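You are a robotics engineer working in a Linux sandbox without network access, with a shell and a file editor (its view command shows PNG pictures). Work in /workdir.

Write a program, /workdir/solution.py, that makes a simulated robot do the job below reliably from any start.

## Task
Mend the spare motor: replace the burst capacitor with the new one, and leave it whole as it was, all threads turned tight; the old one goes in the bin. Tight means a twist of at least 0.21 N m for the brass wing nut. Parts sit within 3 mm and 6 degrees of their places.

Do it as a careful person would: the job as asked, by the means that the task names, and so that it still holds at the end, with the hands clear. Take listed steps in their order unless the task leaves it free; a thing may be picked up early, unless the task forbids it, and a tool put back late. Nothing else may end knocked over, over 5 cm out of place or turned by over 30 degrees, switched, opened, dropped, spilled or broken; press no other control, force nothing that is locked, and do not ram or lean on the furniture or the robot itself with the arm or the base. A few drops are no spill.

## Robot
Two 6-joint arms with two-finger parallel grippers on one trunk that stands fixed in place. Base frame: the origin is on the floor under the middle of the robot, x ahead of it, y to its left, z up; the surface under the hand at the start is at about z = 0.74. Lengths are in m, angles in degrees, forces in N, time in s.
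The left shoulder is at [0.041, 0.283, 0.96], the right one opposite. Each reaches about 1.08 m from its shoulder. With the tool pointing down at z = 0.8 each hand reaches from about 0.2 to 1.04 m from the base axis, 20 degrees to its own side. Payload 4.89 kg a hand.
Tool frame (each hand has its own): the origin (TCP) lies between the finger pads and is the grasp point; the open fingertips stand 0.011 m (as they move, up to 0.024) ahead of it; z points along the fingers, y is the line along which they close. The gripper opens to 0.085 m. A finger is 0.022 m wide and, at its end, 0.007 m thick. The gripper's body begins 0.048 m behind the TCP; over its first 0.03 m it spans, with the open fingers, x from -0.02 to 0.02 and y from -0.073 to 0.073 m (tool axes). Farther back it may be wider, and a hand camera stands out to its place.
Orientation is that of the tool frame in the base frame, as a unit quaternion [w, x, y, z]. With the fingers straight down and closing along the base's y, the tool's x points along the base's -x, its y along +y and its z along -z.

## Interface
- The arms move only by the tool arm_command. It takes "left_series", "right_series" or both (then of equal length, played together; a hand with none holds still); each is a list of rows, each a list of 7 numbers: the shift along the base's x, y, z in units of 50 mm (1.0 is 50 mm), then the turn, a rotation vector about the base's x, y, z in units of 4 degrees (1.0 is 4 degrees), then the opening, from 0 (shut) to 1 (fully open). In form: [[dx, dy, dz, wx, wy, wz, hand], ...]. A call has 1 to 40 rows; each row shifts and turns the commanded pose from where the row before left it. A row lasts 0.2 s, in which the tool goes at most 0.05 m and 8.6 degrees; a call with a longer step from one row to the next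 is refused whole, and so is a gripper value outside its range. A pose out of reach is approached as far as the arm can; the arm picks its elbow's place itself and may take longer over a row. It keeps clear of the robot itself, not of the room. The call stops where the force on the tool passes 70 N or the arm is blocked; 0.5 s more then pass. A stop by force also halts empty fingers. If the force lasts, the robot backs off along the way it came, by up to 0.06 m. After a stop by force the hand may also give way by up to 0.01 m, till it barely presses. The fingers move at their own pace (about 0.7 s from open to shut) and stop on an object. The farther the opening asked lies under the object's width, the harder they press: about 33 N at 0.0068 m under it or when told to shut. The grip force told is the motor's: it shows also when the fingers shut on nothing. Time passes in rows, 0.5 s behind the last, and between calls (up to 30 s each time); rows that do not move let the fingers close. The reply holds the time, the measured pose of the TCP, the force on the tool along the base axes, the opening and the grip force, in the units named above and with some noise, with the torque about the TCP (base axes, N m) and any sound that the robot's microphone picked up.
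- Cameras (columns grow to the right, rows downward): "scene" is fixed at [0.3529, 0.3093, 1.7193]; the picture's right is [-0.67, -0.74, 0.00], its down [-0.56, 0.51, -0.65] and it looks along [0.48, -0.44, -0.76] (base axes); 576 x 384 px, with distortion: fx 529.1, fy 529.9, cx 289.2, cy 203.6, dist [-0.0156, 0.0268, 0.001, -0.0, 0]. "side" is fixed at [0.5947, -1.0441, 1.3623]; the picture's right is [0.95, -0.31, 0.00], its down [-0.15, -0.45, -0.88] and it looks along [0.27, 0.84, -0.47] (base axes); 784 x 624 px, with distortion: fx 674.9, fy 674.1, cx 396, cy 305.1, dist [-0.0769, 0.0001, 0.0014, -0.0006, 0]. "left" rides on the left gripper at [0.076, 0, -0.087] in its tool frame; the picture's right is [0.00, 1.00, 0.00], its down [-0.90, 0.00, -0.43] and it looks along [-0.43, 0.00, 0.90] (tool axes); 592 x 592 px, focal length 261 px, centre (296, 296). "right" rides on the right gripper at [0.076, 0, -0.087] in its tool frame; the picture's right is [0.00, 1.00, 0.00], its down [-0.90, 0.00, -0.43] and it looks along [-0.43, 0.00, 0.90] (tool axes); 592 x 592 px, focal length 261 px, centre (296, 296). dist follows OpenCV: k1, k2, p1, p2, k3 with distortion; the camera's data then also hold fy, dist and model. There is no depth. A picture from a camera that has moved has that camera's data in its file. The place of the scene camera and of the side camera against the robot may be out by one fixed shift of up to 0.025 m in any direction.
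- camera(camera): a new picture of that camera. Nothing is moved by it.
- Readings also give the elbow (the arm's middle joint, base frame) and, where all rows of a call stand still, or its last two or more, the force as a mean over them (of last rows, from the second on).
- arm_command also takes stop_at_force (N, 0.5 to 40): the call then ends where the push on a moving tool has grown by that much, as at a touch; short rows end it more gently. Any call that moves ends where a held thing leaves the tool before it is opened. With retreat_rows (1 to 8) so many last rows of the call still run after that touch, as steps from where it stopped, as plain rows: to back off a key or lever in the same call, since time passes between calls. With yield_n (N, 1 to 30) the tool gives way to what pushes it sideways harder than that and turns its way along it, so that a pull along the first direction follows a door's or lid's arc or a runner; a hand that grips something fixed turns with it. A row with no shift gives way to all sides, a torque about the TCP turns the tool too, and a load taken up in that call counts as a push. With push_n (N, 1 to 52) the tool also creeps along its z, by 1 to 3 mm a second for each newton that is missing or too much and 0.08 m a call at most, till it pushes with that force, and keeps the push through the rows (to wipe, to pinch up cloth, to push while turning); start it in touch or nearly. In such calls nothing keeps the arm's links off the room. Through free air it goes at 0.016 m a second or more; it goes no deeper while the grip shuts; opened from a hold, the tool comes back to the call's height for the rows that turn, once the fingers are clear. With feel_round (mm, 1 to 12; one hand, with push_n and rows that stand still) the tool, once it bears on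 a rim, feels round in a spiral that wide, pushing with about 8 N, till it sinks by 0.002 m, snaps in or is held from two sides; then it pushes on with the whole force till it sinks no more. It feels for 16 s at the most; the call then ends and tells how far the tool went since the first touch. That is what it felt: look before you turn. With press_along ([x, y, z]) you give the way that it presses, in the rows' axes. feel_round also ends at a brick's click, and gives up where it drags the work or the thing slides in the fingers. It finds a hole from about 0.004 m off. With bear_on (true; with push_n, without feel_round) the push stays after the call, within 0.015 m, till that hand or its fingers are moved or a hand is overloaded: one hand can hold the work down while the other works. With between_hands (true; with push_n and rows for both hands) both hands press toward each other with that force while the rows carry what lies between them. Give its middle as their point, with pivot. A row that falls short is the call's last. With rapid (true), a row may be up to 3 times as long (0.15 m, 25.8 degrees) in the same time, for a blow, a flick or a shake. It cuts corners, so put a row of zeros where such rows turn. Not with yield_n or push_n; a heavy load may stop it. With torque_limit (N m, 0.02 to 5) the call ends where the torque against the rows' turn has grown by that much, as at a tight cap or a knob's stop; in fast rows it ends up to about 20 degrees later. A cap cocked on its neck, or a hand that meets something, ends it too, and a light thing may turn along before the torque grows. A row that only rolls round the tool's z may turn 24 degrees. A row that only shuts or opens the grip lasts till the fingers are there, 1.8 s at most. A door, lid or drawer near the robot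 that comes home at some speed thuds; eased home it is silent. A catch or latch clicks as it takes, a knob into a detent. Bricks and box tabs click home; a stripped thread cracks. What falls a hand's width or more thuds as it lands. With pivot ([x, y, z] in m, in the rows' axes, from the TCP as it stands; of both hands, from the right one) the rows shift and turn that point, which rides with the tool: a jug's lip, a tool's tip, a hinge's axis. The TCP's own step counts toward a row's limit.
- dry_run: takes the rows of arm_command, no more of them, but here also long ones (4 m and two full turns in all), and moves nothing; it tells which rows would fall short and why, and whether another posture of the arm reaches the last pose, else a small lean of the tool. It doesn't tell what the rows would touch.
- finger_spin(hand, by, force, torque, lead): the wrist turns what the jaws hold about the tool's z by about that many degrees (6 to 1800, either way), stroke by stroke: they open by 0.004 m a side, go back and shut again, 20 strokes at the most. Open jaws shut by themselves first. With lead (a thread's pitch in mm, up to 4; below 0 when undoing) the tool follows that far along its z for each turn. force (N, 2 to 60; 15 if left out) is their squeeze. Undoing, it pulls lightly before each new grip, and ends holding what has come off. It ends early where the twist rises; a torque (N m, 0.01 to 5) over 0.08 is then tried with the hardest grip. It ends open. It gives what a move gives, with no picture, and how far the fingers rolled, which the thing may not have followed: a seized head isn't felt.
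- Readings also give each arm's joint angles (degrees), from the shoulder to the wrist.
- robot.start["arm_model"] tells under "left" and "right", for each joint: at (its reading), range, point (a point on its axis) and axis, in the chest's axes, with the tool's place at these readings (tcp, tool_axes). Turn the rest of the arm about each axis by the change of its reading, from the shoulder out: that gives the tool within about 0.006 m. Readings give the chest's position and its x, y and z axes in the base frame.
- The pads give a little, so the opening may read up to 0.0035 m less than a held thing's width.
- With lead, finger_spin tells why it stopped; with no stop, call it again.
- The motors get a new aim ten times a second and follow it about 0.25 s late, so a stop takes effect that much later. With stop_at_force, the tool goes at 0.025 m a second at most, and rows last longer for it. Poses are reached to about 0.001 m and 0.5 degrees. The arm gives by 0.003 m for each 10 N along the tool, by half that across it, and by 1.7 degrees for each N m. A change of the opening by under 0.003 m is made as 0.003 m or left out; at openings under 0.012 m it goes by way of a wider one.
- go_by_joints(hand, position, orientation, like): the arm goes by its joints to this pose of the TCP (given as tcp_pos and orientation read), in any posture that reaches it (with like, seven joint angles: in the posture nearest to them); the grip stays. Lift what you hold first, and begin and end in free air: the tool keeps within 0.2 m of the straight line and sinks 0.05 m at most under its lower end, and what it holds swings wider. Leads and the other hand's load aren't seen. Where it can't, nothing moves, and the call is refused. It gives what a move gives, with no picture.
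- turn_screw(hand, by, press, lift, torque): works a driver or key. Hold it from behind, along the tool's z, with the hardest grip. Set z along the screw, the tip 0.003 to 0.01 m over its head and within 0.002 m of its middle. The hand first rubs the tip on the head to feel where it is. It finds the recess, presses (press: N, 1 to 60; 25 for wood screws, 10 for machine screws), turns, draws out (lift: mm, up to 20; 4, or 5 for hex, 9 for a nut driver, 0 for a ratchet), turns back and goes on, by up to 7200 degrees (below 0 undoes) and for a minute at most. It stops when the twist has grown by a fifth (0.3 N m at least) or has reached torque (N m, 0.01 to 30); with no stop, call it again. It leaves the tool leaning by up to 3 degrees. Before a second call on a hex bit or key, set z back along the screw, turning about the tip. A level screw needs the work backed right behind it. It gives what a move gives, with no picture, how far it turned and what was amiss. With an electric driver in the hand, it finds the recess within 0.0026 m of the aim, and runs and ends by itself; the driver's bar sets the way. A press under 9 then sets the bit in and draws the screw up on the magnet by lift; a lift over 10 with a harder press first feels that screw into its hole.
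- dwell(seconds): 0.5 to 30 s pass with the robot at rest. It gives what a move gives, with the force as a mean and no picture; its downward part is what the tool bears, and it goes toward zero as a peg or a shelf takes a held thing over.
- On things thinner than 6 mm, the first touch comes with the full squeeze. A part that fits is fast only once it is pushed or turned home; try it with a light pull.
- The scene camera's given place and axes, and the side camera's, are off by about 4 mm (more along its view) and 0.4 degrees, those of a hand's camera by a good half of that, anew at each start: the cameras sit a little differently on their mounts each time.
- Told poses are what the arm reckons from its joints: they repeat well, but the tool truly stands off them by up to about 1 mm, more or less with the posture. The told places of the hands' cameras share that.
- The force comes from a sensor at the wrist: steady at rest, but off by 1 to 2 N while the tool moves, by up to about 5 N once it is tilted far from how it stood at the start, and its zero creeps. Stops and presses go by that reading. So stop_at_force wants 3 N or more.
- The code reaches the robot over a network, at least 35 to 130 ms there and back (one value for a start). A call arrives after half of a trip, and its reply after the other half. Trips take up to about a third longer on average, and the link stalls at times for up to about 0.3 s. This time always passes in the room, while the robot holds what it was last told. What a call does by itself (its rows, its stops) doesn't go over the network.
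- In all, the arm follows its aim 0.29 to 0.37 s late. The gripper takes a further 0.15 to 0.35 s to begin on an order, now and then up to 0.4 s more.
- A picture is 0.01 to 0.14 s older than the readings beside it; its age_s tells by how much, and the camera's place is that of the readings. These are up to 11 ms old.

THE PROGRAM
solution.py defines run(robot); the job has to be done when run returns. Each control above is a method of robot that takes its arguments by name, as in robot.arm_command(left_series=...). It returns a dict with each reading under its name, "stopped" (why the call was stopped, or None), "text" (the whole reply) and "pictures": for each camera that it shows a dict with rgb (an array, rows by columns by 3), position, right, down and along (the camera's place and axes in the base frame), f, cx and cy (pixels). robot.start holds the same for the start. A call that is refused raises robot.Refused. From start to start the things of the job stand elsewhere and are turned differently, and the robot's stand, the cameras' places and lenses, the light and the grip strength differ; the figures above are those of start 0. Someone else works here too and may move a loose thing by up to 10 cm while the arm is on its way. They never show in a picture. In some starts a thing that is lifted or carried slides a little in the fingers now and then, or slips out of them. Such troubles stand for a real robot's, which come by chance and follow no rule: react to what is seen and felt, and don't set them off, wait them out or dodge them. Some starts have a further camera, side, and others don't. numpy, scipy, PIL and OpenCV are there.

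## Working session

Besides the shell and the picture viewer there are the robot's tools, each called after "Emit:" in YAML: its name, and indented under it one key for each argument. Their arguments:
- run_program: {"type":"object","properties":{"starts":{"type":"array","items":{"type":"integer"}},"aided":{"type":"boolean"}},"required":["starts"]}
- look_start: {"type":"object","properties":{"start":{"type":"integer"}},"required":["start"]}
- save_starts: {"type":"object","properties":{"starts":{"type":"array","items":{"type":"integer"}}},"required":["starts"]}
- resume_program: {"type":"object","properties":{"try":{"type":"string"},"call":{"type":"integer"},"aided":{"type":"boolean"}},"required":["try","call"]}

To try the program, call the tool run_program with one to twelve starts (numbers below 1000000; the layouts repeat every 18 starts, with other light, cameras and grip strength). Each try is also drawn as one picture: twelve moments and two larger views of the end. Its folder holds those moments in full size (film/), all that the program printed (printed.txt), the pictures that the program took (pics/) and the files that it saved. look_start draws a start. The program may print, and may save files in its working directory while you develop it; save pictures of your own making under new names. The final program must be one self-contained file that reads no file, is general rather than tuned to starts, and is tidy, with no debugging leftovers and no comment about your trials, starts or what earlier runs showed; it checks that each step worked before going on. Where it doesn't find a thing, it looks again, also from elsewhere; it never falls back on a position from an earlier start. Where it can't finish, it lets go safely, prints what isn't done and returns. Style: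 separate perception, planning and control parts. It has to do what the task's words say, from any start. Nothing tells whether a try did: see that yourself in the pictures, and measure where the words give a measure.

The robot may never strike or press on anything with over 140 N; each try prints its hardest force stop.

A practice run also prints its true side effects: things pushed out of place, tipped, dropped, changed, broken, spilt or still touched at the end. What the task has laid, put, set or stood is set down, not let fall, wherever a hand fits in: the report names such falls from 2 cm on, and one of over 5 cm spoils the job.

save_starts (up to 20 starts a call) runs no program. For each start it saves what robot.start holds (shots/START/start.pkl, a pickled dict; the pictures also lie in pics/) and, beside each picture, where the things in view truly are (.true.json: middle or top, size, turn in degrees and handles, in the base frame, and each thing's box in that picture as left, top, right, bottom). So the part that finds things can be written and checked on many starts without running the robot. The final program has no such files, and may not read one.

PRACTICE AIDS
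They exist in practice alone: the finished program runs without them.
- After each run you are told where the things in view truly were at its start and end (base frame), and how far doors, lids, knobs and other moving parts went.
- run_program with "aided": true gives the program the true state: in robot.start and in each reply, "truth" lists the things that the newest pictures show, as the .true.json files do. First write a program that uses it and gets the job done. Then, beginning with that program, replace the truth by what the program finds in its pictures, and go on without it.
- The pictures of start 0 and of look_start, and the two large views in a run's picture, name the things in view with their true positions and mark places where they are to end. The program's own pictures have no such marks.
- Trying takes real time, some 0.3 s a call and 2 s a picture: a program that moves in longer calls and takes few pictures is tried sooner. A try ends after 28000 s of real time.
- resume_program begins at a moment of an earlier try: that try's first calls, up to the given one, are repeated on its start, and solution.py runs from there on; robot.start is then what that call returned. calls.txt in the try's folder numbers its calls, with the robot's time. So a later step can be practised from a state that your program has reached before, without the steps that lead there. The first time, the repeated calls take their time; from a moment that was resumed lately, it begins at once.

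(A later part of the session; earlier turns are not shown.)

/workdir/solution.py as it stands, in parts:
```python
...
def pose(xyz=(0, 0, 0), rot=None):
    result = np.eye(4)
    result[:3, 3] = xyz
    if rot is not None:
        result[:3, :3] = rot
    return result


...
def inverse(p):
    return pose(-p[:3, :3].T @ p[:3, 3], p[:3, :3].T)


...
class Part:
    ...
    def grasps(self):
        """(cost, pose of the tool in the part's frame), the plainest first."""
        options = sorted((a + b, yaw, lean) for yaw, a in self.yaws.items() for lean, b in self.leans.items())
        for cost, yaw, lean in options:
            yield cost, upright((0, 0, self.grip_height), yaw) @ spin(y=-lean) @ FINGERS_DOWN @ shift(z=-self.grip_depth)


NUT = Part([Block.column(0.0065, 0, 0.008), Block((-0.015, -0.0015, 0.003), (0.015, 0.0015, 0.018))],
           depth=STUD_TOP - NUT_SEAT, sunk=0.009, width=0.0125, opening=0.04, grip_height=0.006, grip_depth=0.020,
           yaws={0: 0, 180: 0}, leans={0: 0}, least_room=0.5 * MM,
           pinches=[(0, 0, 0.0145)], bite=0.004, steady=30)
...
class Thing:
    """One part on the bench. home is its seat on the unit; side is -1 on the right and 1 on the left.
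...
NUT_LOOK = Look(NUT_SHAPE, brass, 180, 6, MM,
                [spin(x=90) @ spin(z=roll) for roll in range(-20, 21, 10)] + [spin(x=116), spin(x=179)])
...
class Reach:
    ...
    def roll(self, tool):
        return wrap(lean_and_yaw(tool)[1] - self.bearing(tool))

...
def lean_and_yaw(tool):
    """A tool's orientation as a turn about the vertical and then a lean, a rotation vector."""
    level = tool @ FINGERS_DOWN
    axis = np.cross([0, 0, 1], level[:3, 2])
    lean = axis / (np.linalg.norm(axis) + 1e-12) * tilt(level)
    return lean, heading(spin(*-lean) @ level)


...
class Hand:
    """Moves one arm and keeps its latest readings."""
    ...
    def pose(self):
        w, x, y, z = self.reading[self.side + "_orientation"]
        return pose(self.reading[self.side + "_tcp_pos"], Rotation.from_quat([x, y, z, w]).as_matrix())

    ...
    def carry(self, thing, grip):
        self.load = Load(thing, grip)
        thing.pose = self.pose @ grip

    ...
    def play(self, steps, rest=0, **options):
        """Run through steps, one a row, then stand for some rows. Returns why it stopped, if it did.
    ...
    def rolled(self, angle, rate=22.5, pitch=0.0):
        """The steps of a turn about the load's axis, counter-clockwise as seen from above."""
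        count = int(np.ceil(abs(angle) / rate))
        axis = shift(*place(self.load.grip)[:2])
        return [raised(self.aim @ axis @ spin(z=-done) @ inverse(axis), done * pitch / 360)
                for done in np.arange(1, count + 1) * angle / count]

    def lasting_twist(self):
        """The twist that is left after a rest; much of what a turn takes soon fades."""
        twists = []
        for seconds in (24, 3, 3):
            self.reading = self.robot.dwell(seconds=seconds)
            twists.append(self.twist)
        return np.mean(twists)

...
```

```bash
cd /workdir && cmp solution.py dev/final_073.py && echo same && ls runs | tail -15 && ls runs/073_start141 && cat runs/073_start141/printed.txt | tail -30 && wc -l runs/073_start141/calls.txt
```

```text
same
072_start289
072_start290
072_start291
073_start140
073_start141
073_start142
073_start143
073_start144
073_start145
073_start146
073_start147
073_start148
073_start149
073_start150
073_start151
calls.txt
film
film.png
pics
printed.txt
solution.py
Done: the right wing nut holds 0.32 N m, the left wing nut holds 0.61 N m.
645 runs/073_start141/calls.txt
```

```bash
cd /workdir && cat src/g_work.py
```

```text
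# ======================================================================================
# Control: looking for things, taking and placing them
# ======================================================================================

class Worker:
    """Handles the things on the bench, with one hand at a time."""

    def __init__(self, robot):
        self.hands = {side: Hand(robot, side) for side in ("left", "right")}
        self.reaches = {side: hand.reach for side, hand in self.hands.items()}
        self.hand = self.hands["right"]
        self.bench = None

    # ---- getting about ----

    def use(self, side):
        """Make this the working hand, with the other one out of its way."""
        if side != self.hand.side:
            self.withdraw()
            self.hand = self.hands[side]
        return self.hand

    def use_nearest(self, point):
        return self.use(max(self.reaches, key=lambda side: self.reaches[side].spare(tool_down(point))))

    def withdraw(self):
        goal = rest_pose(self.hand.reach)
        if gap(self.hand.pose, goal)[0] > 0.02:
            self.travel(goal)

    def travel(self, goal, opening=FULL_OPENING):
        """Take the hand, and its load if it has one, to a pose in free air; by feel if the way is tight."""
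        hand = self.hand
        if gap(hand.aim, hand.pose)[0] > 1.2 * MM:
            hand.aim = hand.pose
        if self.bench is None:
            return hand.go(goal, stride=0.04)
        widest = hand.width if hand.load else max(opening, hand.opening)
        stops, is_wide = self.bench.route(hand.reach, hand.aim, goal, widest, hand.load)
        if not hand.load:
            hand.opening = opening
        guard = {} if is_wide and not hand.has_bumped else {"stop_at_force": 20}
        hand.go(*stops, stride=0.025 if hand.load else 0.04, last_stride=0.012, **guard)

    # ---- looking ----

    def calibrate(self):
        """Measure the working hand's colour cast and how its camera sits, against other backgrounds if need be."""
        hand = self.hand
        for yaw in (0, 30, -30):
            self.travel(rest_pose(hand.reach, 0) @ spin(z=yaw))
            view = hand.look()
            hand.cast, mount = hand.cast + find_cast(view), find_mount(view)
            if mount is not None:
                hand.mount = mount
                return

    def views_of(self, point, distance, yaws, aside=12.0):
        """Pictures of a point, with the hand turned to each of these yaws."""
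        hand, views = self.use_nearest(point), []
        for yaw in yaws:
            self.travel((self.bench.viewpoint if self.bench else viewpoint)(hand.reach, point, distance, yaw, aside))
            views.append(hand.look())
        return views

    def overview(self, yaw=0.0):
        """Pictures of the table around the unit, from high up."""
        spots = ((-0.04, -0.27, 0), (-0.08, -0.08, 0), (-0.08, 0.16, 0), (-0.02, 0.32, 0))
        return [view for spot in apply(self.bench.unit, spots) for view in self.views_of(spot, 0.44, [yaw], 18)]

    def sightings(self, thing):
        """A thing's pose and score from close by: where it was, near there, and where it seems to be from high up."""
        bench, rough = self.bench, thing.pose
        for yaw in (None, 0, 60, -60):
            if yaw is not None:
                rough = find(thing, self.overview(yaw), bench, place(bench.unit), (0.3, 0.55))[0]
            for _ in range(2):
                if rough is not None:
                    thing.pose = rough
                    top = apply(rough, middle_of(thing.look)) + (0, 0, 0.4 * thing.part.blocks[0].high[2])
                    yaws = (-70 * thing.side, 0) if thing.part is TERMINAL else (60, -60)
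                    views = self.views_of(top, 0.19, yaws, 0 if thing.part is NUT and thing.at_home else 12)
                    yield find(thing, views, bench, top, (0.015, 0.015))
                    rough = find(thing, views, bench, top, (0.13, 0.13))[0]

    def examine(self, thing):
        """Measure a thing's pose. Other things look a little like a stray grey part, so that has to show plainly."""
        plain = 0.42 if thing.astray and thing.part in (HOOD, CAPACITOR) else 0
        best = (thing.pose, 0.0)
        for sighting in self.sightings(thing):
            best = max(best, sighting, key=lambda result: result[1])
            if best[1] > plain:
                break
        thing.pose = best[0]
        if not best[1]:
            raise Trouble(f"the {thing.name} is not to be seen")
        self.tell_sides_apart(thing)

    def tell_sides_apart(self, thing):
        """If a loose thing has its mark on a side, look at that side to learn which way round it is."""
        mark = thing.look.mark
        if mark is None or thing.at_home:
            return
        x, y, z = thing.pose[:3, :3] @ mark.normal
        if abs(z) < 0.4:
            yaw = wrap(np.degrees(np.arctan2(y, x)), 180)
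            view, = self.views_of(apply(thing.pose, middle_of(thing.look)), 0.22, [yaw], -6)
            thing.pose = turned_to_mark(thing.look, view, thing.pose)

    def check_seated(self, thing):
        self.examine(thing)
        if not thing.is_seated:
            raise Trouble(f"the {thing.name} is not down on its seat")

    # ---- taking ----

    def take(self, thing, goals):
        """Grip a thing so that it can go to one of the goals, (cost, pose) pairs. Returns that goal."""
        plan = self.bench.choose_grasp(self.reaches, thing, goals)
        if plan is None:
            raise Trouble(f"no hand can take the {thing.name} there")
        side, grasp, goal = plan
        self.grip(thing, side, grasp)
        return goal

    def grip(self, thing, side, grasp, pinch=False):
        """Close a hand on a thing, after a last look from just above it. A pinch takes it just as it lies."""
        hand, part = self.use(side), thing.part
        where = thing.pose if pinch else gripped_pose(thing)
        self.travel(hand.reach.eased(backed_off(where @ grasp, part.hover)), part.opening)
        thing.astray = True
        if not (thing.at_home and part in (TERMINAL, CAPACITOR)):
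            seen = adjusted(thing, [hand.look()], 4 * MM, 6)
            if seen is None:
                raise Trouble(f"the {thing.name} is not where it was")
            thing.pose = seen
        where = thing.pose if pinch else gripped_pose(thing)
        self.bench.failed_grasps.append(where @ grasp)
        hand.go(hand.reach.eased(backed_off(where @ grasp, 0.02), 2 * MM))
        hand.creep(where @ grasp, 6)
        if clearance(hand_skin(part.opening), [where @ grasp], self.bench.ground) < 3 * MM:
            hand.lower(5 * MM)
        hand.set_jaws(0)
        if hand.is_empty or not (pinch or hand.holds(part)):
            hand.set_jaws(part.opening)
            raise Trouble(f"the jaws missed the {thing.name}")
        grip = inverse(hand.pose) @ where
        hand.carry(thing, shift(y=-(grip @ grasp)[1, 3]) @ grip)
        thing.astray, self.bench.failed_grasps = False, []

    def lift(self):
        """Draw the load straight up until it is free."""
        hand, thing = self.hand, self.hand.load.thing
        goal = hand.reach.eased(raised(hand.aim, self.bench.lift(thing, thing.pose)), MM)
        for _ in range(3):
            hand.go(goal, stride=4 * MM)
            if goal[2, 3] - hand.pose[2, 3] < 3 * MM:
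                return
            hand.aim = hand.pose
        raise Trouble(f"the {thing.name} does not come free")

    # ---- placing ----

    def lead_over(self, route, goal):
        """Carry a terminal along a route for its lead, to a pose of the hand; if it is held askew, with the fingers down."""
        hand = self.hand
        if tilt(hand.load.grip) > 155 and gap(hand.pose, goal)[1] < 45:
            return hand.go(*(hand.reach.eased(hand.tool_for(where)) for where in route), goal)
        yaw = lean_and_yaw(hand.pose)[1]
        hand.go(*(hand.reach.eased(tool_down(apply(where, (0, 0, 0.036)), yaw)) for where in route))
        self.travel(goal)

    def bring(self, where, height):
        """Carry the load to that height over a pose. Returns a picture taken there."""
        hand, thing = self.hand, self.hand.load.thing
        above = hand.reach.eased(raised(hand.tool_for(where), height + 8 * MM))
        if thing.part is TERMINAL:
            self.lead_over(self.bench.lead_route(thing, where), above)
        else:
            self.travel(above)
        view, grip = hand.look(), hand.load.grip
        hand.carry(thing, held(hand.load, view))
        if has_slid(grip, hand.load) and np.isinf(self.bench.grasp_cost(hand.reach, thing, inverse(hand.load.grip), where)):
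            raise Trouble(f"the {thing.name} slid in the fingers")
        hand.creep(raised(hand.tool_for(where), height))
        return view

    def let_go(self):
        thing, self.hand.load = self.hand.load.thing, None
        self.hand.set_jaws(thing.part.opening)
        self.hand.back_off()

    def set_down(self, where, by_feel=0.015):
        """Put the load there, going the last of the way down by feel."""
        thing = self.hand.load.thing
        self.bring(where, by_feel)
        if not self.hand.lower(by_feel + 0.017):
            raise Trouble(f"the {thing.name} did not come down on its place")
        self.let_go()
        thing.pose, thing.astray = raised(thing.pose, where[2, 3] - thing.pose[2, 3]), tilt(where) > 1

    def park(self, by_feel=0.015):
        """Set the load down on a free place, as nearly upright as the hand can turn it."""
        thing, grip = self.hand.load
        where = self.bench.free_place(self.hand.reach, thing, inverse(grip))[1]
        if where is None:
            raise Trouble(f"there is no free place for the {thing.name}")
        self.set_down(where, by_feel)

    def move_aside(self, thing):
        """Take a thing as it lies, and park it; if it is hemmed in, its neighbour goes first."""
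        plan, neighbour = self.bench.choose_pinch(self.reaches, thing), self.bench.neighbour(thing)
        if plan is None and neighbour:
            self.examine(neighbour)
            self.carry_off(neighbour, self.bench.choose_pinch(self.reaches, neighbour))
            self.examine(thing)
            plan = self.bench.choose_pinch(self.reaches, thing)
        self.carry_off(thing, plan)

    def carry_off(self, thing, plan):
        if plan is None:
            raise Trouble(f"no hand can get at the {thing.name}")
        self.grip(thing, *plan, pinch=True)
        self.lift()
        self.park()

    def make_ready(self, thing, goals):
        """Examine a thing, and see to it that it stands where a hand can take it to one of the goals."""
        for _ in range(5):
            self.examine(thing)
            if thing.at_home or not thing.has_fallen and self.bench.choose_grasp(self.reaches, thing, goals):
                return
            self.move_aside(thing)
        raise Trouble(f"the {thing.name} does not stay upright")

    def insert(self, seat, force, turns=(0, 0, 0)):
        """Lower the load onto its seat, feeling for the way in; each new try is turned as given."""
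        hand, thing = self.hand, self.hand.load.thing
        for turn in turns:
            self.lift()
            self.bring(seat @ spin(z=turn), thing.part.depth + 5 * MM)
            hand.lower(thing.height + 3 * MM, force)
            if not thing.has_entered:
                hand.press(8, feel=4 * MM)
                hand.lower(thing.height + 3 * MM, force)
            if thing.has_entered:
                return
        raise Trouble(f"the {thing.name} did not find its seat")

    # ---- after a trouble ----

    def recover(self):
        """Get the working hand empty and into free air, setting down what it still holds."""
        hand = self.hand
        hand.aim = hand.pose
        if not hand.load:
            return hand.back_off()
        thing = hand.load.thing
        if hand.is_empty:
            thing.pose, thing.astray, hand.load = self.bench.beneath(thing), True, None
            hand.back_off()
        elif not hand.holds(thing.part) and hand.lower(6 * MM):    # it fell, and the jaws caught its top where it stands
            self.let_go()
            thing.pose, thing.astray = self.bench.beneath(thing), True
        elif thing.has_entered:
            self.let_go()
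        else:
            self.lift()
            hand.carry(thing, held(hand.load, hand.look()))
            self.park(by_feel=0.045)

    def leave(self):
        """Take the hand clear; a load that found no place is first lowered onto what is beneath it."""
        if self.hand.load and not self.hand.is_empty:
            self.hand.lower(self.hand.pose[2, 3] - self.bench.table_z)
            self.let_go()
        else:
            self.recover()
        self.withdraw()
```

```bash
cd /workdir && cat src/h_job.py
```

```text
# ======================================================================================
# Control: the job
# ======================================================================================

TIGHT_TWIST = 0.21      # N m that a nut has to hold
LASTING_TWIST = 0.32    # N m aimed at, after a rest
TURNING_TWIST = 0.85    # N m that this takes while the nut is turned
ATTEMPTS = 10


class Job(Worker):
    def __init__(self, robot):
        super().__init__(robot)
        self.nuts, self.terminals, self.twists = {}, {}, {}
        self.hood = self.old = self.new = self.bin = None

    def steps(self):
        """What is to be done, in order, as (description, action) pairs."""
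        return [("find the motor", self.find_motor),
                ("find the new capacitor and the bin", self.survey),
                ("take off the right wing nut", lambda: self.remove_nut(self.nuts["right"])),
                ("take off the left wing nut", lambda: self.remove_nut(self.nuts["left"])),
                ("take off the hood", self.remove_hood),
                ("pull the right terminal", lambda: self.unplug(self.terminals["right"])),
                ("pull the left terminal", lambda: self.unplug(self.terminals["left"])),
                ("put the burst capacitor in the bin", self.scrap_old),
                ("seat the new capacitor", self.seat_new),
                ("push on the right terminal", lambda: self.plug(self.terminals["right"])),
                ("push on the left terminal", lambda: self.plug(self.terminals["left"])),
                ("put the hood back", self.fit_hood),
                ("tighten the right wing nut", lambda: self.fit_nut(self.nuts["right"])),
                ("tighten the left wing nut", lambda: self.fit_nut(self.nuts["left"])),
                ("check that both wing nuts stay tight", self.go_round)]

    # ---- taking stock ----

    def find_motor(self):
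        self.bench, views = None, []
        for side in self.hands:
            self.use(side)
            self.calibrate()
        for x, y in ((0.75, 0.12), (0.7, 0.35), (0.55, 0.15)):
            for side in (-1, 1):
                views += self.views_of((x, side * y, TABLE_HEIGHT + NUT_SEAT), 0.42, [0], 18)
            unit = find_unit(views)
            if unit is not None:
                break
        else:
            raise Trouble("the motor is not to be seen")
        self.set_up(unit)
        views = self.views_of(apply(self.hood.pose, (0, 0, 0.04)), 0.2, (60, -60, 0))
        hood = adjusted(self.hood, views, 8 * MM, 4, rise=8 * MM)
        if hood is None:
            raise Trouble("the hood does not show clearly")
        self.set_up(raised(hood, -HOOD_SEAT))

    def set_up(self, unit):
        """Model the bench with the unit at this pose and all its parts fitted."""
        for name, side, look in (("right", -1, GREEN_TERMINAL_LOOK), ("left", 1, BLACK_TERMINAL_LOOK)):
            self.nuts[name] = Thing(f"{name} wing nut", NUT, NUT_LOOK, unit @ shift(0, side * STUD_Y, NUT_SEAT), side)
            self.terminals[name] = Thing(f"{name} terminal", TERMINAL, look, unit @ shift(0, side * TAB_Y, TERMINAL_SEAT), side)
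        self.hood = Thing("hood", HOOD, HOOD_LOOK, unit @ shift(z=HOOD_SEAT))
        self.old = Thing("burst capacitor", CAPACITOR, OLD_CAPACITOR_LOOK, unit @ shift(z=CAPACITOR_SEAT))
        self.new = Thing("new capacitor", CAPACITOR, NEW_CAPACITOR_LOOK)
        self.new.home = self.old.home
        self.bin = Thing("bin", BIN, BIN_LOOK)
        self.bench = Bench(unit, [*self.nuts.values(), *self.terminals.values(), self.hood, self.old, self.new, self.bin])

    def survey(self):
        views = self.overview()
        self.bench.free_table = FreeTable(views, self.bench.unit)
        for thing in (self.bin, self.new):
            thing.pose = find(thing, views, self.bench, place(self.bench.unit), (0.3, 0.55))[0]
            self.examine(thing)

    def examine(self, thing):
        """As for any thing; but a stray capacitor counts as the burst one only if it is rusty."""
        super().examine(thing)
        if thing is self.old and not thing.at_home and not self.bench.in_bin(thing.pose):
            view, = self.views_of(apply(thing.pose, middle_of(thing.look)), 0.22, [0], -6)
            if is_clean(view, thing.pose):
                thing.pose, self.new.pose, self.new.astray = self.new.pose, thing.pose, True
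                raise Trouble("the capacitor that was found is the new one")

    # ---- the wing nuts ----

    def take_on_stud(self, nut):
        """Grip a nut on its stud, rather too low than too high, so that the pads cover its hub."""
        nut.pose = raised(nut.pose, -np.clip(nut.height, 0, 2 * MM))
        self.take(nut, [(0, nut.pose)])

    def regrip_nut(self, foot, back):
        """Open, turn the wrist back, and grip the nut again, whose foot is at that point."""
        hand, grasp = self.hand, next(NUT.grasps())[1]
        hand.load = Load(hand.load.thing, shift(z=hand.load.grip[2, 3]) @ FINGERS_DOWN)
        hand.play([NUT.opening, *hand.rolled(back)])
        hand.aim, hand.load = hand.pose, Load(hand.load.thing, inverse(grasp))
        hand.play([upright(foot, lean_and_yaw(hand.aim)[1]) @ grasp, None, 0.0], 1)
        if not hand.holds(NUT):
            raise Trouble(f"the jaws missed the {hand.load.thing.name}")

    def unscrew(self):
        """Undo the held nut by half turns until it comes free."""
        hand, nut = self.hand, self.hand.load.thing
        foot = place(nut.pose)
        for stroke in range(30):
            before = place(nut.pose)
            angle = 180 if stroke else max(90 - hand.reach.roll(hand.pose), 5)
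            hand.play(hand.rolled(angle, pitch=THREAD_PITCH), 1)
            foot[2] += angle / 360 * THREAD_PITCH
            if stroke in (1, 2):
                foot[:2] = (before + place(nut.pose))[:2] / 2
                nut.home = pose((*foot[:2], nut.home[2, 3]), nut.home[:3, :3])
            free = foot[2] - nut.home[2, 3] > 3.5 * MM and hand.comes_free()
            if not hand.holds(NUT):
                self.let_go()
                raise Trouble(f"the {nut.name} slid in the fingers")
            if free:
                return
            self.regrip_nut(foot, -180)
        raise Trouble(f"the {nut.name} does not come off")

    def run_down(self):
        """Turn the held nut down its stud by half turns until it bears on the hood."""
        hand, nut = self.hand, self.hand.load.thing
        foot = place(nut.pose)
        for stroke in range(30):
            before = place(nut.pose)
            angle = -180 if stroke else min(-80 - hand.reach.roll(hand.pose), -5)
            push = {"push_n": 5} if stroke < 2 else {}
            if hand.play(hand.rolled(angle, 15, THREAD_PITCH), 1, torque_limit=0.12, **push):
                break
            if stroke < 2 and angle < -170:
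                foot[:2] = (before + place(nut.pose))[:2] / 2
            if stroke == 3 and hand.comes_free():
                self.lift()
                raise Trouble(f"the {nut.name} does not take its thread")
            foot[2] = (foot[2] + angle / 360 * THREAD_PITCH + nut.pose[2, 3]) / 2
            self.regrip_nut(foot, 180)
        if nut.height > 4 * MM:
            raise Trouble(f"the {nut.name} does not run down")

    def tighten(self):
        """Turn the held nut in small steps until it is tight; tells False if it runs freely instead."""
        hand, nut, twists = self.hand, self.hand.load.thing, [0.0]
        while len(twists) < 15 or (len(twists) < 120 and max(twists[-15:]) > 0.12):
            if hand.reach.roll(hand.pose) < (-60 if max(twists) < 0.3 else -160):
                self.regrip_nut(place(nut.pose), 180)
            hand.play(hand.rolled(-3 if twists[-1] < 0.6 else -2), 3)
            twists.append(hand.twist)
            jaws_give_way = hand.width > NUT.width + 4 * MM
            if jaws_give_way or np.mean(twists[-2:]) >= TURNING_TWIST:
                self.twists[nut.name] = hand.lasting_twist()
                if self.twists[nut.name] >= (TIGHT_TWIST if jaws_give_way else LASTING_TWIST):
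                    return True
        return False

    def remove_nut(self, nut):
        self.examine(nut)
        if nut.at_home:
            self.take_on_stud(nut)
            self.unscrew()
            self.lift()
            self.park()
        elif not self.bench.is_on_table(nut):
            self.move_aside(nut)

    def fit_nut(self, nut):
        goals = [(abs(yaw) / 90, nut.home @ spin(z=yaw)) for yaw in range(-120, 121, 30)]
        self.make_ready(nut, goals)
        if nut.has_entered:
            self.take_on_stud(nut)
        else:
            self.take(nut, goals)
            hand, grip = self.hand, self.hand.load.grip
            yaw = hand.reach.bearing(tool_down(place(nut.home))) + 100
            self.insert(nut.home @ spin(z=yaw - lean_and_yaw(hand.tool_for(nut.home))[1]), 4)
            if has_slid(grip, hand.load) or not hand.holds(NUT):
                raise Trouble(f"the {nut.name} slid in the fingers")
            hand.press(5)
            self.run_down()
        for _ in range(3):
            if self.tighten():
                self.let_go()
                return self.check_seated(nut)
            self.run_down()
        raise Trouble(f"the {nut.name} does not get tight")

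    def go_round(self):
        """Tightening one nut eases the other, so go over them in turn until one hardly gives."""
        for nut in 3 * list(self.nuts.values()):
            before = heading(nut.pose)
            self.fit_nut(nut)
            if abs(wrap(heading(nut.pose) - before, 180)) < 15:
                return
        raise Trouble("the wing nuts do not stay tight")

    # ---- the hood ----

    def remove_hood(self):
        hood = self.hood
        self.examine(hood)
        if hood.at_home:
            self.take(hood, [(0, hood.pose)])
            if hood.is_seated:
                hood.home = upright((*place(hood.pose)[:2], hood.home[2, 3]), heading(hood.pose))
            self.lift()
            self.park()
        elif not self.bench.is_on_table(hood):
            self.move_aside(hood)

    def fit_hood(self):
        hood = self.hood
        self.make_ready(hood, [(0, hood.home)])
        if not hood.is_seated:
            self.insert(self.take(hood, [(0, hood.home)]), 6)
            self.let_go()
            self.check_seated(hood)

    # ---- the terminals ----

    def unplug(self, terminal):
        places = self.bench.board_places(terminal)
        if terminal.astray or not terminal.at_home:
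            self.make_ready(terminal, places)
        if min(gap(terminal.pose, where)[0] for _, where in places) < 0.02:
            return
        if self.bench.choose_grasp(self.reaches, terminal, places) is None:
            self.examine(self.new)
            self.move_aside(self.new)
        where = self.take(terminal, places)
        self.lift()
        self.set_down(where)

    def plug(self, terminal):
        terminal.home = self.new.pose @ shift(0, terminal.side * TAB_Y, TERMINAL_SEAT - CAPACITOR_SEAT)
        if terminal.astray or not terminal.at_home:
            self.make_ready(terminal, [(0, terminal.home)])
        seat = self.take(terminal, [(0, terminal.home)])
        self.hand.heard.clear()
        self.insert(seat, 4)
        for force in (20, 30, 40, 50):
            self.hand.press(force)
            if "snap" in self.hand.heard:
                return self.let_go()
        raise Trouble(f"the {terminal.name} did not snap home")

    # ---- the capacitors ----

    def scrap_old(self):
        old, bench = self.old, self.bench
        self.examine(self.bin)
        if old.astray or not old.at_home:
            self.examine(old)
        if bench.in_bin(old.pose):
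            return
        if not old.at_home:
            self.make_ready(old, bin_places(self.bin.pose))
        where = self.take(old, bin_places(self.bin.pose))
        self.lift()
        view = self.bring(where, bench.lift(old, where))
        view.mask(apply(view.tool @ self.hand.load.grip, old.look.shape.corners))
        seen = find(self.bin, [view], bench, place(self.bin.pose), (0.12, 0.12))[0]
        if seen is None:
            raise Trouble("the bin is not where it was")
        self.bin.pose = seen
        where = bench.choose_goal(self.hand.reach, old, inverse(self.hand.load.grip), bin_places(seen))[1]
        if where is None:
            raise Trouble("the bin is out of this hand's reach")
        self.set_down(where)
        self.examine(old)
        if not bench.in_bin(old.pose):
            raise Trouble("the burst capacitor is not in the bin")

    def find_key(self):
        """Measure which way the new capacitor's key points."""
        new, views = self.new, []
        for yaws in ((-110, 0, 110), (140, 55, -55)):
            views += self.views_of(apply(new.pose, middle_of(new.look)), 0.22, yaws, 0)
            where = adjusted(new, views, 3 * MM, 0)
            if where is None:
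                raise Trouble("the new capacitor is not where it was")
            where, sureness = turned_to_key(views, where)
            new.pose = fit_edges(new.look.shape, views, where, (MM, MM, 0, 0, 0, 3))[0]
            if sureness > 0.7:
                break

    def seat_new(self):
        new = self.new
        self.make_ready(new, [(0, new.home)])
        if not new.is_seated:
            if not new.at_home:
                self.find_key()
            self.insert(self.take(new, [(0, new.home)]), 8, (0, 0, 4, -4, 8, -8))
            self.let_go()
            self.check_seated(new)


def attempt(job, action, troubles):
    """Try an action a few times, clearing up in between. Returns the last trouble if it never works."""
    last = None
    for _ in range(ATTEMPTS):
        try:
            if last:
                print(f"Trying again because {last}.")
                job.recover()
            action()
            return None
        except troubles as trouble:
            last = trouble
    return last


def run(robot):
    job, troubles = Job(robot), (Trouble, robot.Refused)
    steps = job.steps()
    for number, (_, action) in enumerate(steps):
        trouble = attempt(job, action, troubles)
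        if trouble:
            print(f"Stopped because {trouble}. Not done: {'; '.join(text for text, _ in steps[number:])}.")
            attempt(job, job.recover, troubles)
            break
    else:
        print("Done:", ", ".join(f"the {name} holds {twist:.2f} N m" for name, twist in job.twists.items()) + ".")
    attempt(job, job.leave, troubles)
```

```bash
cd /workdir && cat src/f_hand.py; cut -c1-220 runs/073_start141/calls.txt | tail -90
```

```text
# ======================================================================================
# Control: one hand
# ======================================================================================

class Hand:
    """Moves one arm and keeps its latest readings."""

    def __init__(self, robot, side):
        self.robot, self.side = robot, side
        self.reach = Reach(robot.start, side)
        self.reading = robot.start
        self.aim = self.pose
        self.opening = FULL_OPENING
        self.mount, self.cast = CAMERA_MOUNT, np.zeros(2)
        self.load = None
        self.heard = []
        self.has_bumped = False

    @property
    def pose(self):
        w, x, y, z = self.reading[self.side + "_orientation"]
        return pose(self.reading[self.side + "_tcp_pos"], Rotation.from_quat([x, y, z, w]).as_matrix())

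    @property
    def width(self):
        return self.reading[self.side + "_width"]

    @property
    def twist(self):
        return self.reading[self.side + "_moment"][2]

    @property
    def is_empty(self):
        """Whether the jaws have shut on nothing."""
        return self.width < MM

    def holds(self, part):
        return -3 * MM < self.width - part.width < 2 * MM

    def carry(self, thing, grip):
        self.load = Load(thing, grip)
        thing.pose = self.pose @ grip

    def tool_for(self, where):
        """The hand's pose that puts its load there."""
        return where @ inverse(self.load.grip)

    def look(self):
        picture = self.robot.camera(camera=self.side)["pictures"][self.side]
        axes = np.array([picture["right"], picture["down"], picture["along"]]).T
        turn = Rotation.from_matrix(axes @ CAMERA_MOUNT[:3, :3].T).as_matrix()
        return View(picture, pose(place(self.pose), turn), self.mount, self.width, self.cast)

    def play(self, steps, rest=0, **options):
        """Run through steps, one a row, then stand for some rows. Returns why it stopped, if it did.

        A step is a pose for the hand or an opening for the jaws.
        """
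        steps = list(steps) + [None] * rest
        for start in range(0, len(steps), 40):
            stopped = self._command(steps[start:start + 40], **options)
            has_slipped = "left the tool" in (stopped or "")
            if has_slipped:
                self._command([None] * 4)
            if self.load:
                self.carry(*self.load)
                if has_slipped or self.is_empty:
                    raise Trouble(f"the {self.load.thing.name} slipped out of the fingers")
            if stopped:
                return stopped
        return None

    def _command(self, steps, **options):
        rows = [self._row(step) for step in steps]
        self.reading = self.robot.arm_command(**{self.side + "_series": rows}, **options)
        self.heard += [text[6:].strip() for text in self.reading["text"].split("\n") if text.startswith("heard:")]
        stopped = self.reading["stopped"]
        self.has_bumped |= "passed its limit" in (stopped or "")
        if stopped or "push_n" in options:
            self.aim = self.pose
        elif gap(self.pose, self.aim)[0] > 0.03:
            self.aim, stopped = self.pose, "stopped short of its aim"
        return stopped

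    def _row(self, step):
        before = self.aim
        if isinstance(step, np.ndarray):
            self.aim = step
        elif step is not None:
            self.opening = step
        turn = Rotation.from_matrix(self.aim[:3, :3] @ before[:3, :3].T).as_rotvec(degrees=True)
        way = (place(self.aim) - place(before)) / 0.05
        return [float(value) for value in (*way, *turn / 4, self.opening / FULL_OPENING)]

    def move(self, *stops, stride=0.012, last_stride=None, rest=2, **options):
        """Go through some poses, by stride a row; last_stride is for the way to the last of them."""
        poses = [self.aim]
        for stop in stops:
            poses += self.reach.between(poses[-1], stop, last_stride if last_stride and stop is stops[-1] else stride, 8)
        return self.play(poses[1:], rest, **options)

    def go(self, *stops, **options):
        """As move, where nothing should stop the hand and its load should stay as it is."""
        width, stopped = self.width, self.move(*stops, **options)
        if stopped:
            raise Trouble(f"the {self.side} hand was {stopped}")
        if self.load and self.width < width - 3 * MM:
            raise Trouble(f"the {self.load.thing.name} slid in the fingers")

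    def creep(self, target, force=8.0):
        """Go gently to a pose close to other things, and take out what is left of the way."""
        self.go(target, stride=5 * MM, stop_at_force=force)
        for _ in range(2):
            distance, angle = gap(self.pose, target)
            if distance < 0.7 * MM and angle < 0.5:
                break
            self.aim = self.pose
            self.go(target)

    def lower(self, depth, force=4.0):
        """Go straight down until something is touched; tells whether it was."""
        return bool(self.move(raised(self.aim, -depth), stride=3 * MM, rest=0, stop_at_force=force))

    def back_off(self):
        self.aim = self.pose
        self.go(backed_off(self.aim, 0.012), self.reach.eased(backed_off(self.aim, 0.04)), stop_at_force=25)

    def comes_free(self):
        """Whether the load follows a light pull; if it does not, the hand goes back."""
        level = self.pose[2, 3]
        self.move(raised(self.aim, 3 * MM))
        if self.pose[2, 3] - level > 2 * MM:
            return True
        self.play([raised(self.aim, -3 * MM)])
        return False

    def rolled(self, angle, rate=22.5, pitch=0.0):
        """The steps of a turn about the load's axis, counter-clockwise as seen from above."""
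        count = int(np.ceil(abs(angle) / rate))
        axis = shift(*place(self.load.grip)[:2])
        return [raised(self.aim @ axis @ spin(z=-done) @ inverse(axis), done * pitch / 360)
                for done in np.arange(1, count + 1) * angle / count]

    def lasting_twist(self):
        """The twist that is left after a rest; much of what a turn takes soon fades."""
        twists = []
        for seconds in (24, 3, 3):
            self.reading = self.robot.dwell(seconds=seconds)
            twists.append(self.twist)
        return np.mean(twists)

    def press(self, force, feel=None):
        """Push straight down; with feel, search that far around for the way in."""
        options = {"feel_round": feel / MM} if feel else {}
        return self.play([], 3 if feel else 10, push_n=force, press_along=[0, 0, -1], **options)

    def set_jaws(self, opening):
        self.play([opening], 1)


556 1452.2 s arm_command
557 1453.8 s arm_command
558 1455.3 s arm_command
559 1456.9 s arm_command
560 1458.4 s arm_command
561 1460.0 s arm_command
562 1461.5 s arm_command
563 1463.1 s arm_command
564 1487.7 s dwell
565 1491.4 s dwell
566 1495.0 s dwell
567 1497.2 s arm_command
568 1499.9 s arm_command
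569 1506.2 s arm_command
570 1506.3 s camera
571 1511.2 s arm_command
572 1511.4 s camera
573 1519.2 s arm_command
574 1526.5 s arm_command
575 1526.6 s camera
576 1531.3 s arm_command
577 1531.4 s camera
578 1538.2 s arm_command
579 1538.3 s camera
580 1539.8 s arm_command
581 1542.2 s arm_command
582 1543.5 s arm_command
583 1545.2 s arm_command
584 1546.8 s arm_command
585 1548.3 s arm_command
586 1549.9 s arm_command
587 1551.5 s arm_command
588 1553.0 s arm_command
589 1554.6 s arm_command
590 1556.2 s arm_command
591 1557.8 s arm_command
592 1559.3 s arm_command
593 1560.9 s arm_command
594 1562.5 s arm_command
595 1564.0 s arm_command
596 1588.6 s dwell
597 1592.2 s dwell
598 1595.8 s dwell
599 1597.4 s arm_command
600 1598.9 s arm_command
601 1600.5 s arm_command
602 1602.0 s arm_command
603 1626.7 s dwell
604 1630.3 s dwell
605 1633.9 s dwell
606 1635.4 s arm_command
607 1638.2 s arm_command
608 1641.4 s arm_command
609 1641.5 s camera
610 1646.2 s arm_command
611 1646.3 s camera
612 1653.3 s arm_command
613 1661.0 s arm_command
614 1661.2 s camera
615 1666.0 s arm_command
616 1666.1 s camera
617 1671.5 s arm_command
618 1671.6 s camera
619 1673.0 s arm_command
620 1675.2 s arm_command
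621 1676.5 s arm_command
622 1678.3 s arm_command
623 1681.3 s arm_command
624 1683.4 s arm_command
625 1685.0 s arm_command
626 1686.5 s arm_command
627 1688.1 s arm_command
628 1689.7 s arm_command
629 1691.2 s arm_command
630 1692.8 s arm_command
631 1694.3 s arm_command
632 1695.9 s arm_command
633 1697.4 s arm_command
634 1699.0 s arm_command
635 1723.5 s dwell
636 1727.2 s dwell
637 1730.8 s dwell
638 1732.5 s arm_command
639 1735.3 s arm_command
640 1737.2 s arm_command
641 1737.3 s camera
642 1742.2 s arm_command
643 1742.3 s camera
644 1746.5 s arm_command
645 1752.4 s arm_command
```

View /workdir/runs/073_start141/film.png

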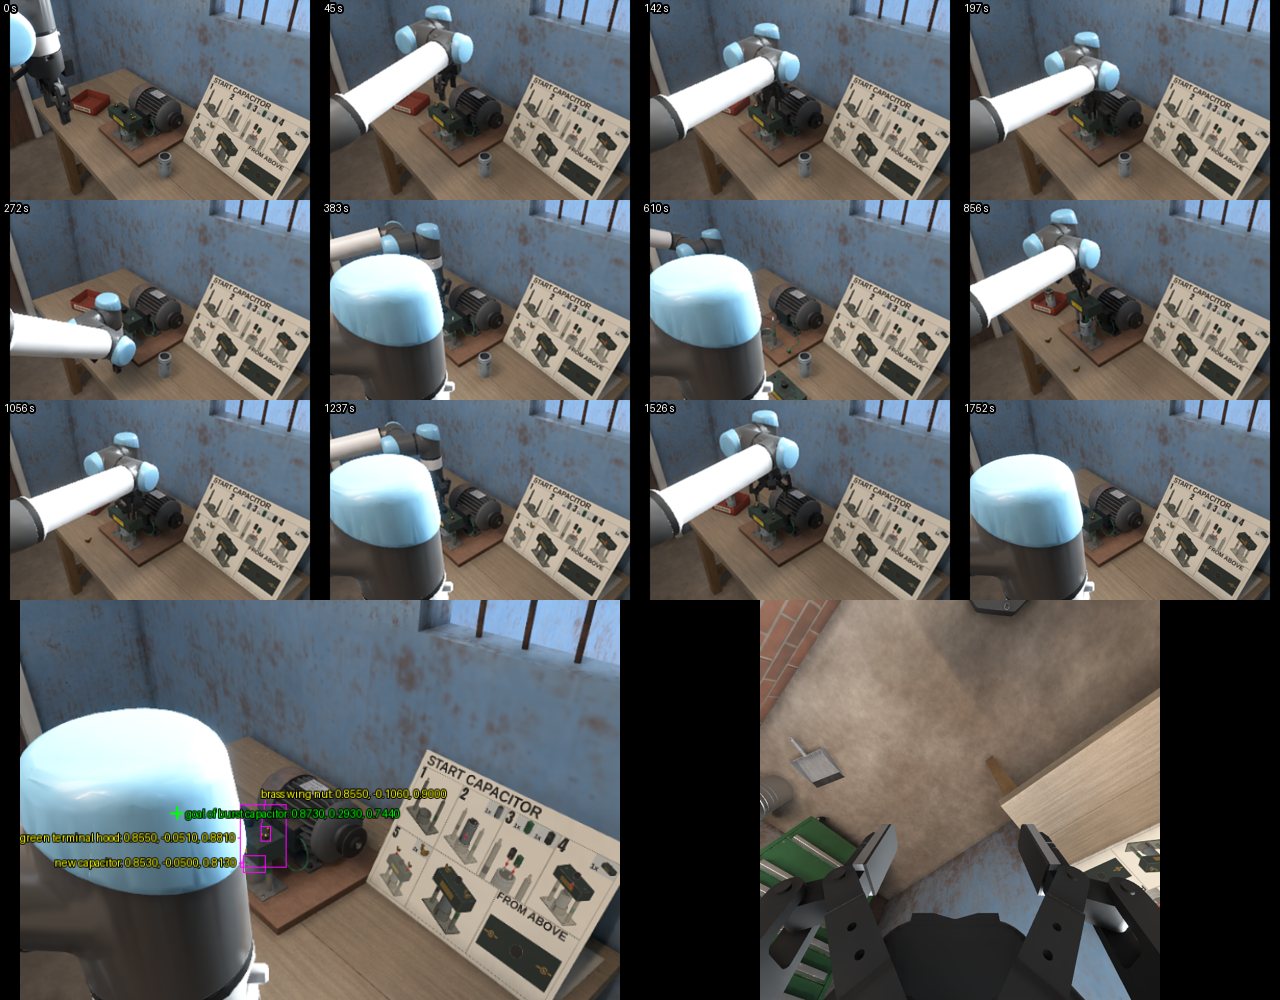

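```bash
cd /workdir && awk 'NR>=370 && NR<=570 {d=$2-p; printf "%s:%s(%.1f) ", $1, substr($4,1,3), d; if(NR%10==0) print ""} {p=$2}' runs/073_start141/calls.txt; echo; ls runs/073_start141/pics | grep png | tail -30; cat dev/t70.py; cat dev/probe.py; cat dev/mk.py; cat build.sh
```

```text
370:arm(3.1) 
371:arm(2.4) 372:arm(4.6) 373:arm(4.1) 374:arm(2.1) 375:arm(3.4) 376:arm(3.0) 377:arm(2.4) 378:arm(4.9) 379:arm(3.2) 380:arm(2.3) 
381:arm(3.3) 382:arm(3.2) 383:arm(2.4) 384:arm(1.1) 385:arm(1.6) 386:arm(1.5) 387:arm(1.6) 388:arm(1.5) 389:arm(1.6) 390:arm(1.5) 
391:arm(1.6) 392:arm(1.5) 393:arm(1.6) 394:arm(1.5) 395:arm(1.6) 396:arm(1.5) 397:arm(1.6) 398:arm(1.6) 399:arm(1.5) 400:arm(1.6) 
401:arm(1.5) 402:arm(1.6) 403:arm(1.6) 404:arm(1.5) 405:arm(1.6) 406:arm(1.5) 407:arm(1.6) 408:arm(1.6) 409:arm(1.5) 410:arm(1.7) 
411:arm(1.5) 412:arm(1.6) 413:dwe(24.6) 414:dwe(3.6) 415:dwe(3.6) 416:arm(1.6) 417:arm(1.5) 418:arm(1.6) 419:dwe(24.6) 420:dwe(3.6) 
421:dwe(3.6) 422:arm(2.0) 423:arm(2.7) 424:arm(2.9) 425:cam(0.1) 426:arm(4.7) 427:cam(0.1) 428:arm(6.7) 429:arm(8.9) 430:arm(1.1) 
431:cam(0.1) 432:arm(5.6) 433:cam(0.1) 434:arm(5.5) 435:cam(0.1) 436:arm(1.5) 437:arm(2.2) 438:arm(1.3) 439:arm(1.8) 440:arm(2.3) 
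441:arm(8.1) 442:cam(0.1) 443:arm(1.7) 444:arm(1.4) 445:arm(1.9) 446:arm(2.8) 447:arm(4.7) 448:arm(3.6) 449:arm(2.5) 450:arm(3.3) 
451:arm(3.3) 452:arm(2.4) 453:arm(3.4) 454:arm(2.9) 455:arm(2.6) 456:arm(4.5) 457:arm(1.4) 458:arm(0.9) 459:arm(3.0) 460:arm(2.5) 
461:arm(3.3) 462:arm(3.6) 463:arm(2.5) 464:arm(4.2) 465:arm(3.1) 466:arm(2.2) 467:arm(3.8) 468:arm(3.2) 469:arm(2.4) 470:arm(4.5) 
471:arm(3.2) 472:arm(2.4) 473:arm(3.3) 474:arm(3.6) 475:arm(2.2) 476:arm(3.7) 477:arm(3.2) 478:arm(3.1) 479:arm(4.1) 480:arm(4.5) 
481:arm(2.3) 482:arm(5.0) 483:arm(3.0) 484:arm(2.1) 485:arm(1.4) 486:arm(1.5) 487:arm(1.7) 488:arm(1.5) 489:arm(1.6) 490:arm(1.6) 
491:arm(1.5) 492:arm(1.6) 493:arm(1.5) 494:arm(1.6) 495:arm(1.6) 496:arm(1.5) 497:arm(1.6) 498:arm(1.6) 499:arm(1.6) 500:arm(1.5) 
501:arm(1.5) 502:arm(1.6) 503:arm(1.6) 504:arm(1.5) 505:arm(1.6) 506:arm(1.6) 507:arm(1.5) 508:arm(1.6) 509:arm(1.5) 510:arm(1.6) 
511:arm(1.6) 512:arm(1.5) 513:arm(1.6) 514:arm(1.5) 515:arm(1.6) 516:arm(1.5) 517:arm(1.6) 518:arm(1.5) 519:arm(1.6) 520:arm(1.5) 
521:arm(1.6) 522:arm(1.5) 523:arm(1.8) 524:arm(1.6) 525:arm(1.5) 526:arm(1.6) 527:arm(1.5) 528:arm(1.6) 529:arm(1.5) 530:arm(1.6) 
531:arm(1.6) 532:arm(1.5) 533:arm(1.6) 534:arm(1.6) 535:arm(1.5) 536:arm(1.6) 537:arm(1.5) 538:arm(1.6) 539:arm(1.6) 540:arm(1.5) 
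541:arm(1.8) 542:arm(1.5) 543:arm(1.6) 544:arm(1.7) 545:arm(1.6) 546:arm(1.6) 547:arm(1.5) 548:arm(1.6) 549:arm(1.5) 550:arm(1.6) 
551:arm(1.6) 552:arm(1.7) 553:arm(1.6) 554:arm(1.6) 555:arm(1.5) 556:arm(1.7) 557:arm(1.6) 558:arm(1.5) 559:arm(1.6) 560:arm(1.5) 
561:arm(1.6) 562:arm(1.5) 563:arm(1.6) 564:dwe(24.6) 565:dwe(3.7) 566:dwe(3.6) 567:arm(2.2) 568:arm(2.7) 569:arm(6.3) 570:cam(0.1) 

338_left.png
349_right.png
351_right.png
353_right.png
355_right.png
364_right.png
371_right.png
373_right.png
375_right.png
377_right.png
379_right.png
387_right.png
476_right.png
478_right.png
483_left.png
485_left.png
487_left.png
494_left.png
626_left.png
628_left.png
632_right.png
634_right.png
636_right.png
667_right.png
669_right.png
672_left.png
674_left.png
676_left.png
700_left.png
702_left.png
exec(open('/workdir/dev/common.py').read())
run=sys.argv[1]; a,b=int(sys.argv[2]),int(sys.argv[3])
fs=sorted(f for f in glob.glob(f'/workdir/runs/{run}/pics/*') if f.endswith(('.png','.jpg')))[a:b]
ims=[cv2.resize((255*(cv2.imread(f)[90:430,126:466]/255.)**0.8).astype(np.uint8),(260,260),interpolation=cv2.INTER_AREA) for f in fs]
sheet(ims,6,'a',labels=[os.path.basename(f) for f in fs]); print(len(fs))


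def run(robot):
    job = Job(robot)
    job.find_motor()
    tighten, play, lasting, rec = job.tighten, Hand.play, Hand.lasting_twist, {}
    def my_play(self, *a, **k):
        r = play(self, *a, **k)
        if rec:
            rec["peak"] = max(rec["peak"], self.twist)
            if self.twist > 0.3: rec["w"] = max(rec["w"], self.width)
        return r
    def my_lasting(self):
        v = lasting(self); rec["l"].append(round(float(v), 2)); return v
    def my_tighten():
        hand = job.hand; nut = hand.load.thing
        rec.update(peak=0, w=0, l=[]); grip = hand.reading[hand.side + "_grip_force"]; h0 = heading(nut.pose)
        r = tighten()
        print(nut.name[0], hand.side[0], f"grip {grip:.0f} from {h0:.0f} peak {rec['peak']} w {rec['w']*1000:.1f}", rec["l"], "" if r else "FREE")
        rec.clear()
        return r
    Hand.play, Hand.lasting_twist, job.tighten = my_play, my_lasting, my_tighten
    for action in (lambda: job.fit_nut(job.nuts["right"]), lambda: job.fit_nut(job.nuts["left"]), job.go_round):
        attempt(job, action, (Trouble, robot.Refused))
"""mk.py [RUN STEP] 'settings' : dev build with settings, optionally resuming RUN at STEP"""
import sys,pickle,zlib,base64,os
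a=sys.argv[1:]; out=a[-1]+'\n'
if len(a)==3:
    raw=open(f'/workdir/runs/{a[0]}/state{int(a[1]):02d}.pk','rb').read()
    out+=f'RESUME={base64.b64encode(zlib.compress(raw))!r}\n'; print('try',a[0],'call',pickle.loads(raw)['call'])
open('/workdir/dev/extra.py','w').write(out); os.system('/workdir/build.sh dev dev/extra.py')
#!/bin/bash
# build.sh [stub|dev|final]
cd /workdir
case $1 in

dev) cat src/[a-y]_*.py dev/stub.py dev/hooks.py $2 > solution.py;;
*) cat src/[a-y]_*.py > solution.py;;
esac
python -m py_compile solution.py && wc -l solution.py
```

```bash
cd /workdir && grep -n "THREAD_PITCH =" src/*.py; grep -n "^NUT = " -A6 src/*.py; cat > dev/probe141.py <<'EOF'


def run(robot):
    hand = Hand(robot, "left")
    hand.opening = 0.0
    nut = Thing("left wing nut", NUT, NUT_LOOK, hand.pose @ inverse(next(NUT.grasps())[1]), 1)
    hand.carry(nut, inverse(next(NUT.grasps())[1]))
    tw = [0.0]
    for i in range(79):
        hand.play(hand.rolled(-3 if tw[-1] < 0.6 else -2), 3)
        tw.append(hand.twist)
        r = hand.reading
        print(i, f"yaw {lean_and_yaw(hand.pose)[1]:.0f} roll {hand.reach.roll(hand.pose):.0f} tw {hand.twist:.2f} w {hand.width*1000:.1f} z {hand.pose[2,3]*1000:.1f} F {r['left_wrist_force']} g {r['left_grip_force']}", hand.heard)
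        hand.heard.clear()
        if np.mean(tw[-2:]) >= 0.85:
            break
    print("lasting", hand.lasting_twist())
EOF
cat src/[a-y]_*.py dev/probe141.py > solution.py; python -m py_compile solution.py && echo ok
```

```text
src/a_base.py:107:THREAD_PITCH = 1 * MM
src/a_base.py:154:NUT = Part([Block.column(0.0065, 0, 0.008), Block((-0.015, -0.0015, 0.003), (0.015, 0.0015, 0.018))],
src/a_base.py-155-           depth=STUD_TOP - NUT_SEAT, sunk=0.009, width=0.0125, opening=0.04, grip_height=0.006, grip_depth=0.020,
src/a_base.py-156-           yaws={0: 0, 180: 0}, leans={0: 0}, least_room=0.5 * MM,
src/a_base.py-157-           pinches=[(0, 0, 0.0145)], bite=0.004, steady=30)
src/a_base.py-158-HOOD = Part([Block((-0.032, -0.074, 0.034), (0.032, 0.074, 0.043)), Block.column(0.012, 0.043, 0.066),
src/a_base.py-159-             *(Block((side * 0.027, -0.074, 0), (side * 0.032, 0.074, 0.043)) for side in (-1, 1)),
src/a_base.py-160-             *(Block((-0.032, side * 0.069, 0), (0.032, side * 0.074, 0.043)) for side in (-1, 1))],
ok
```

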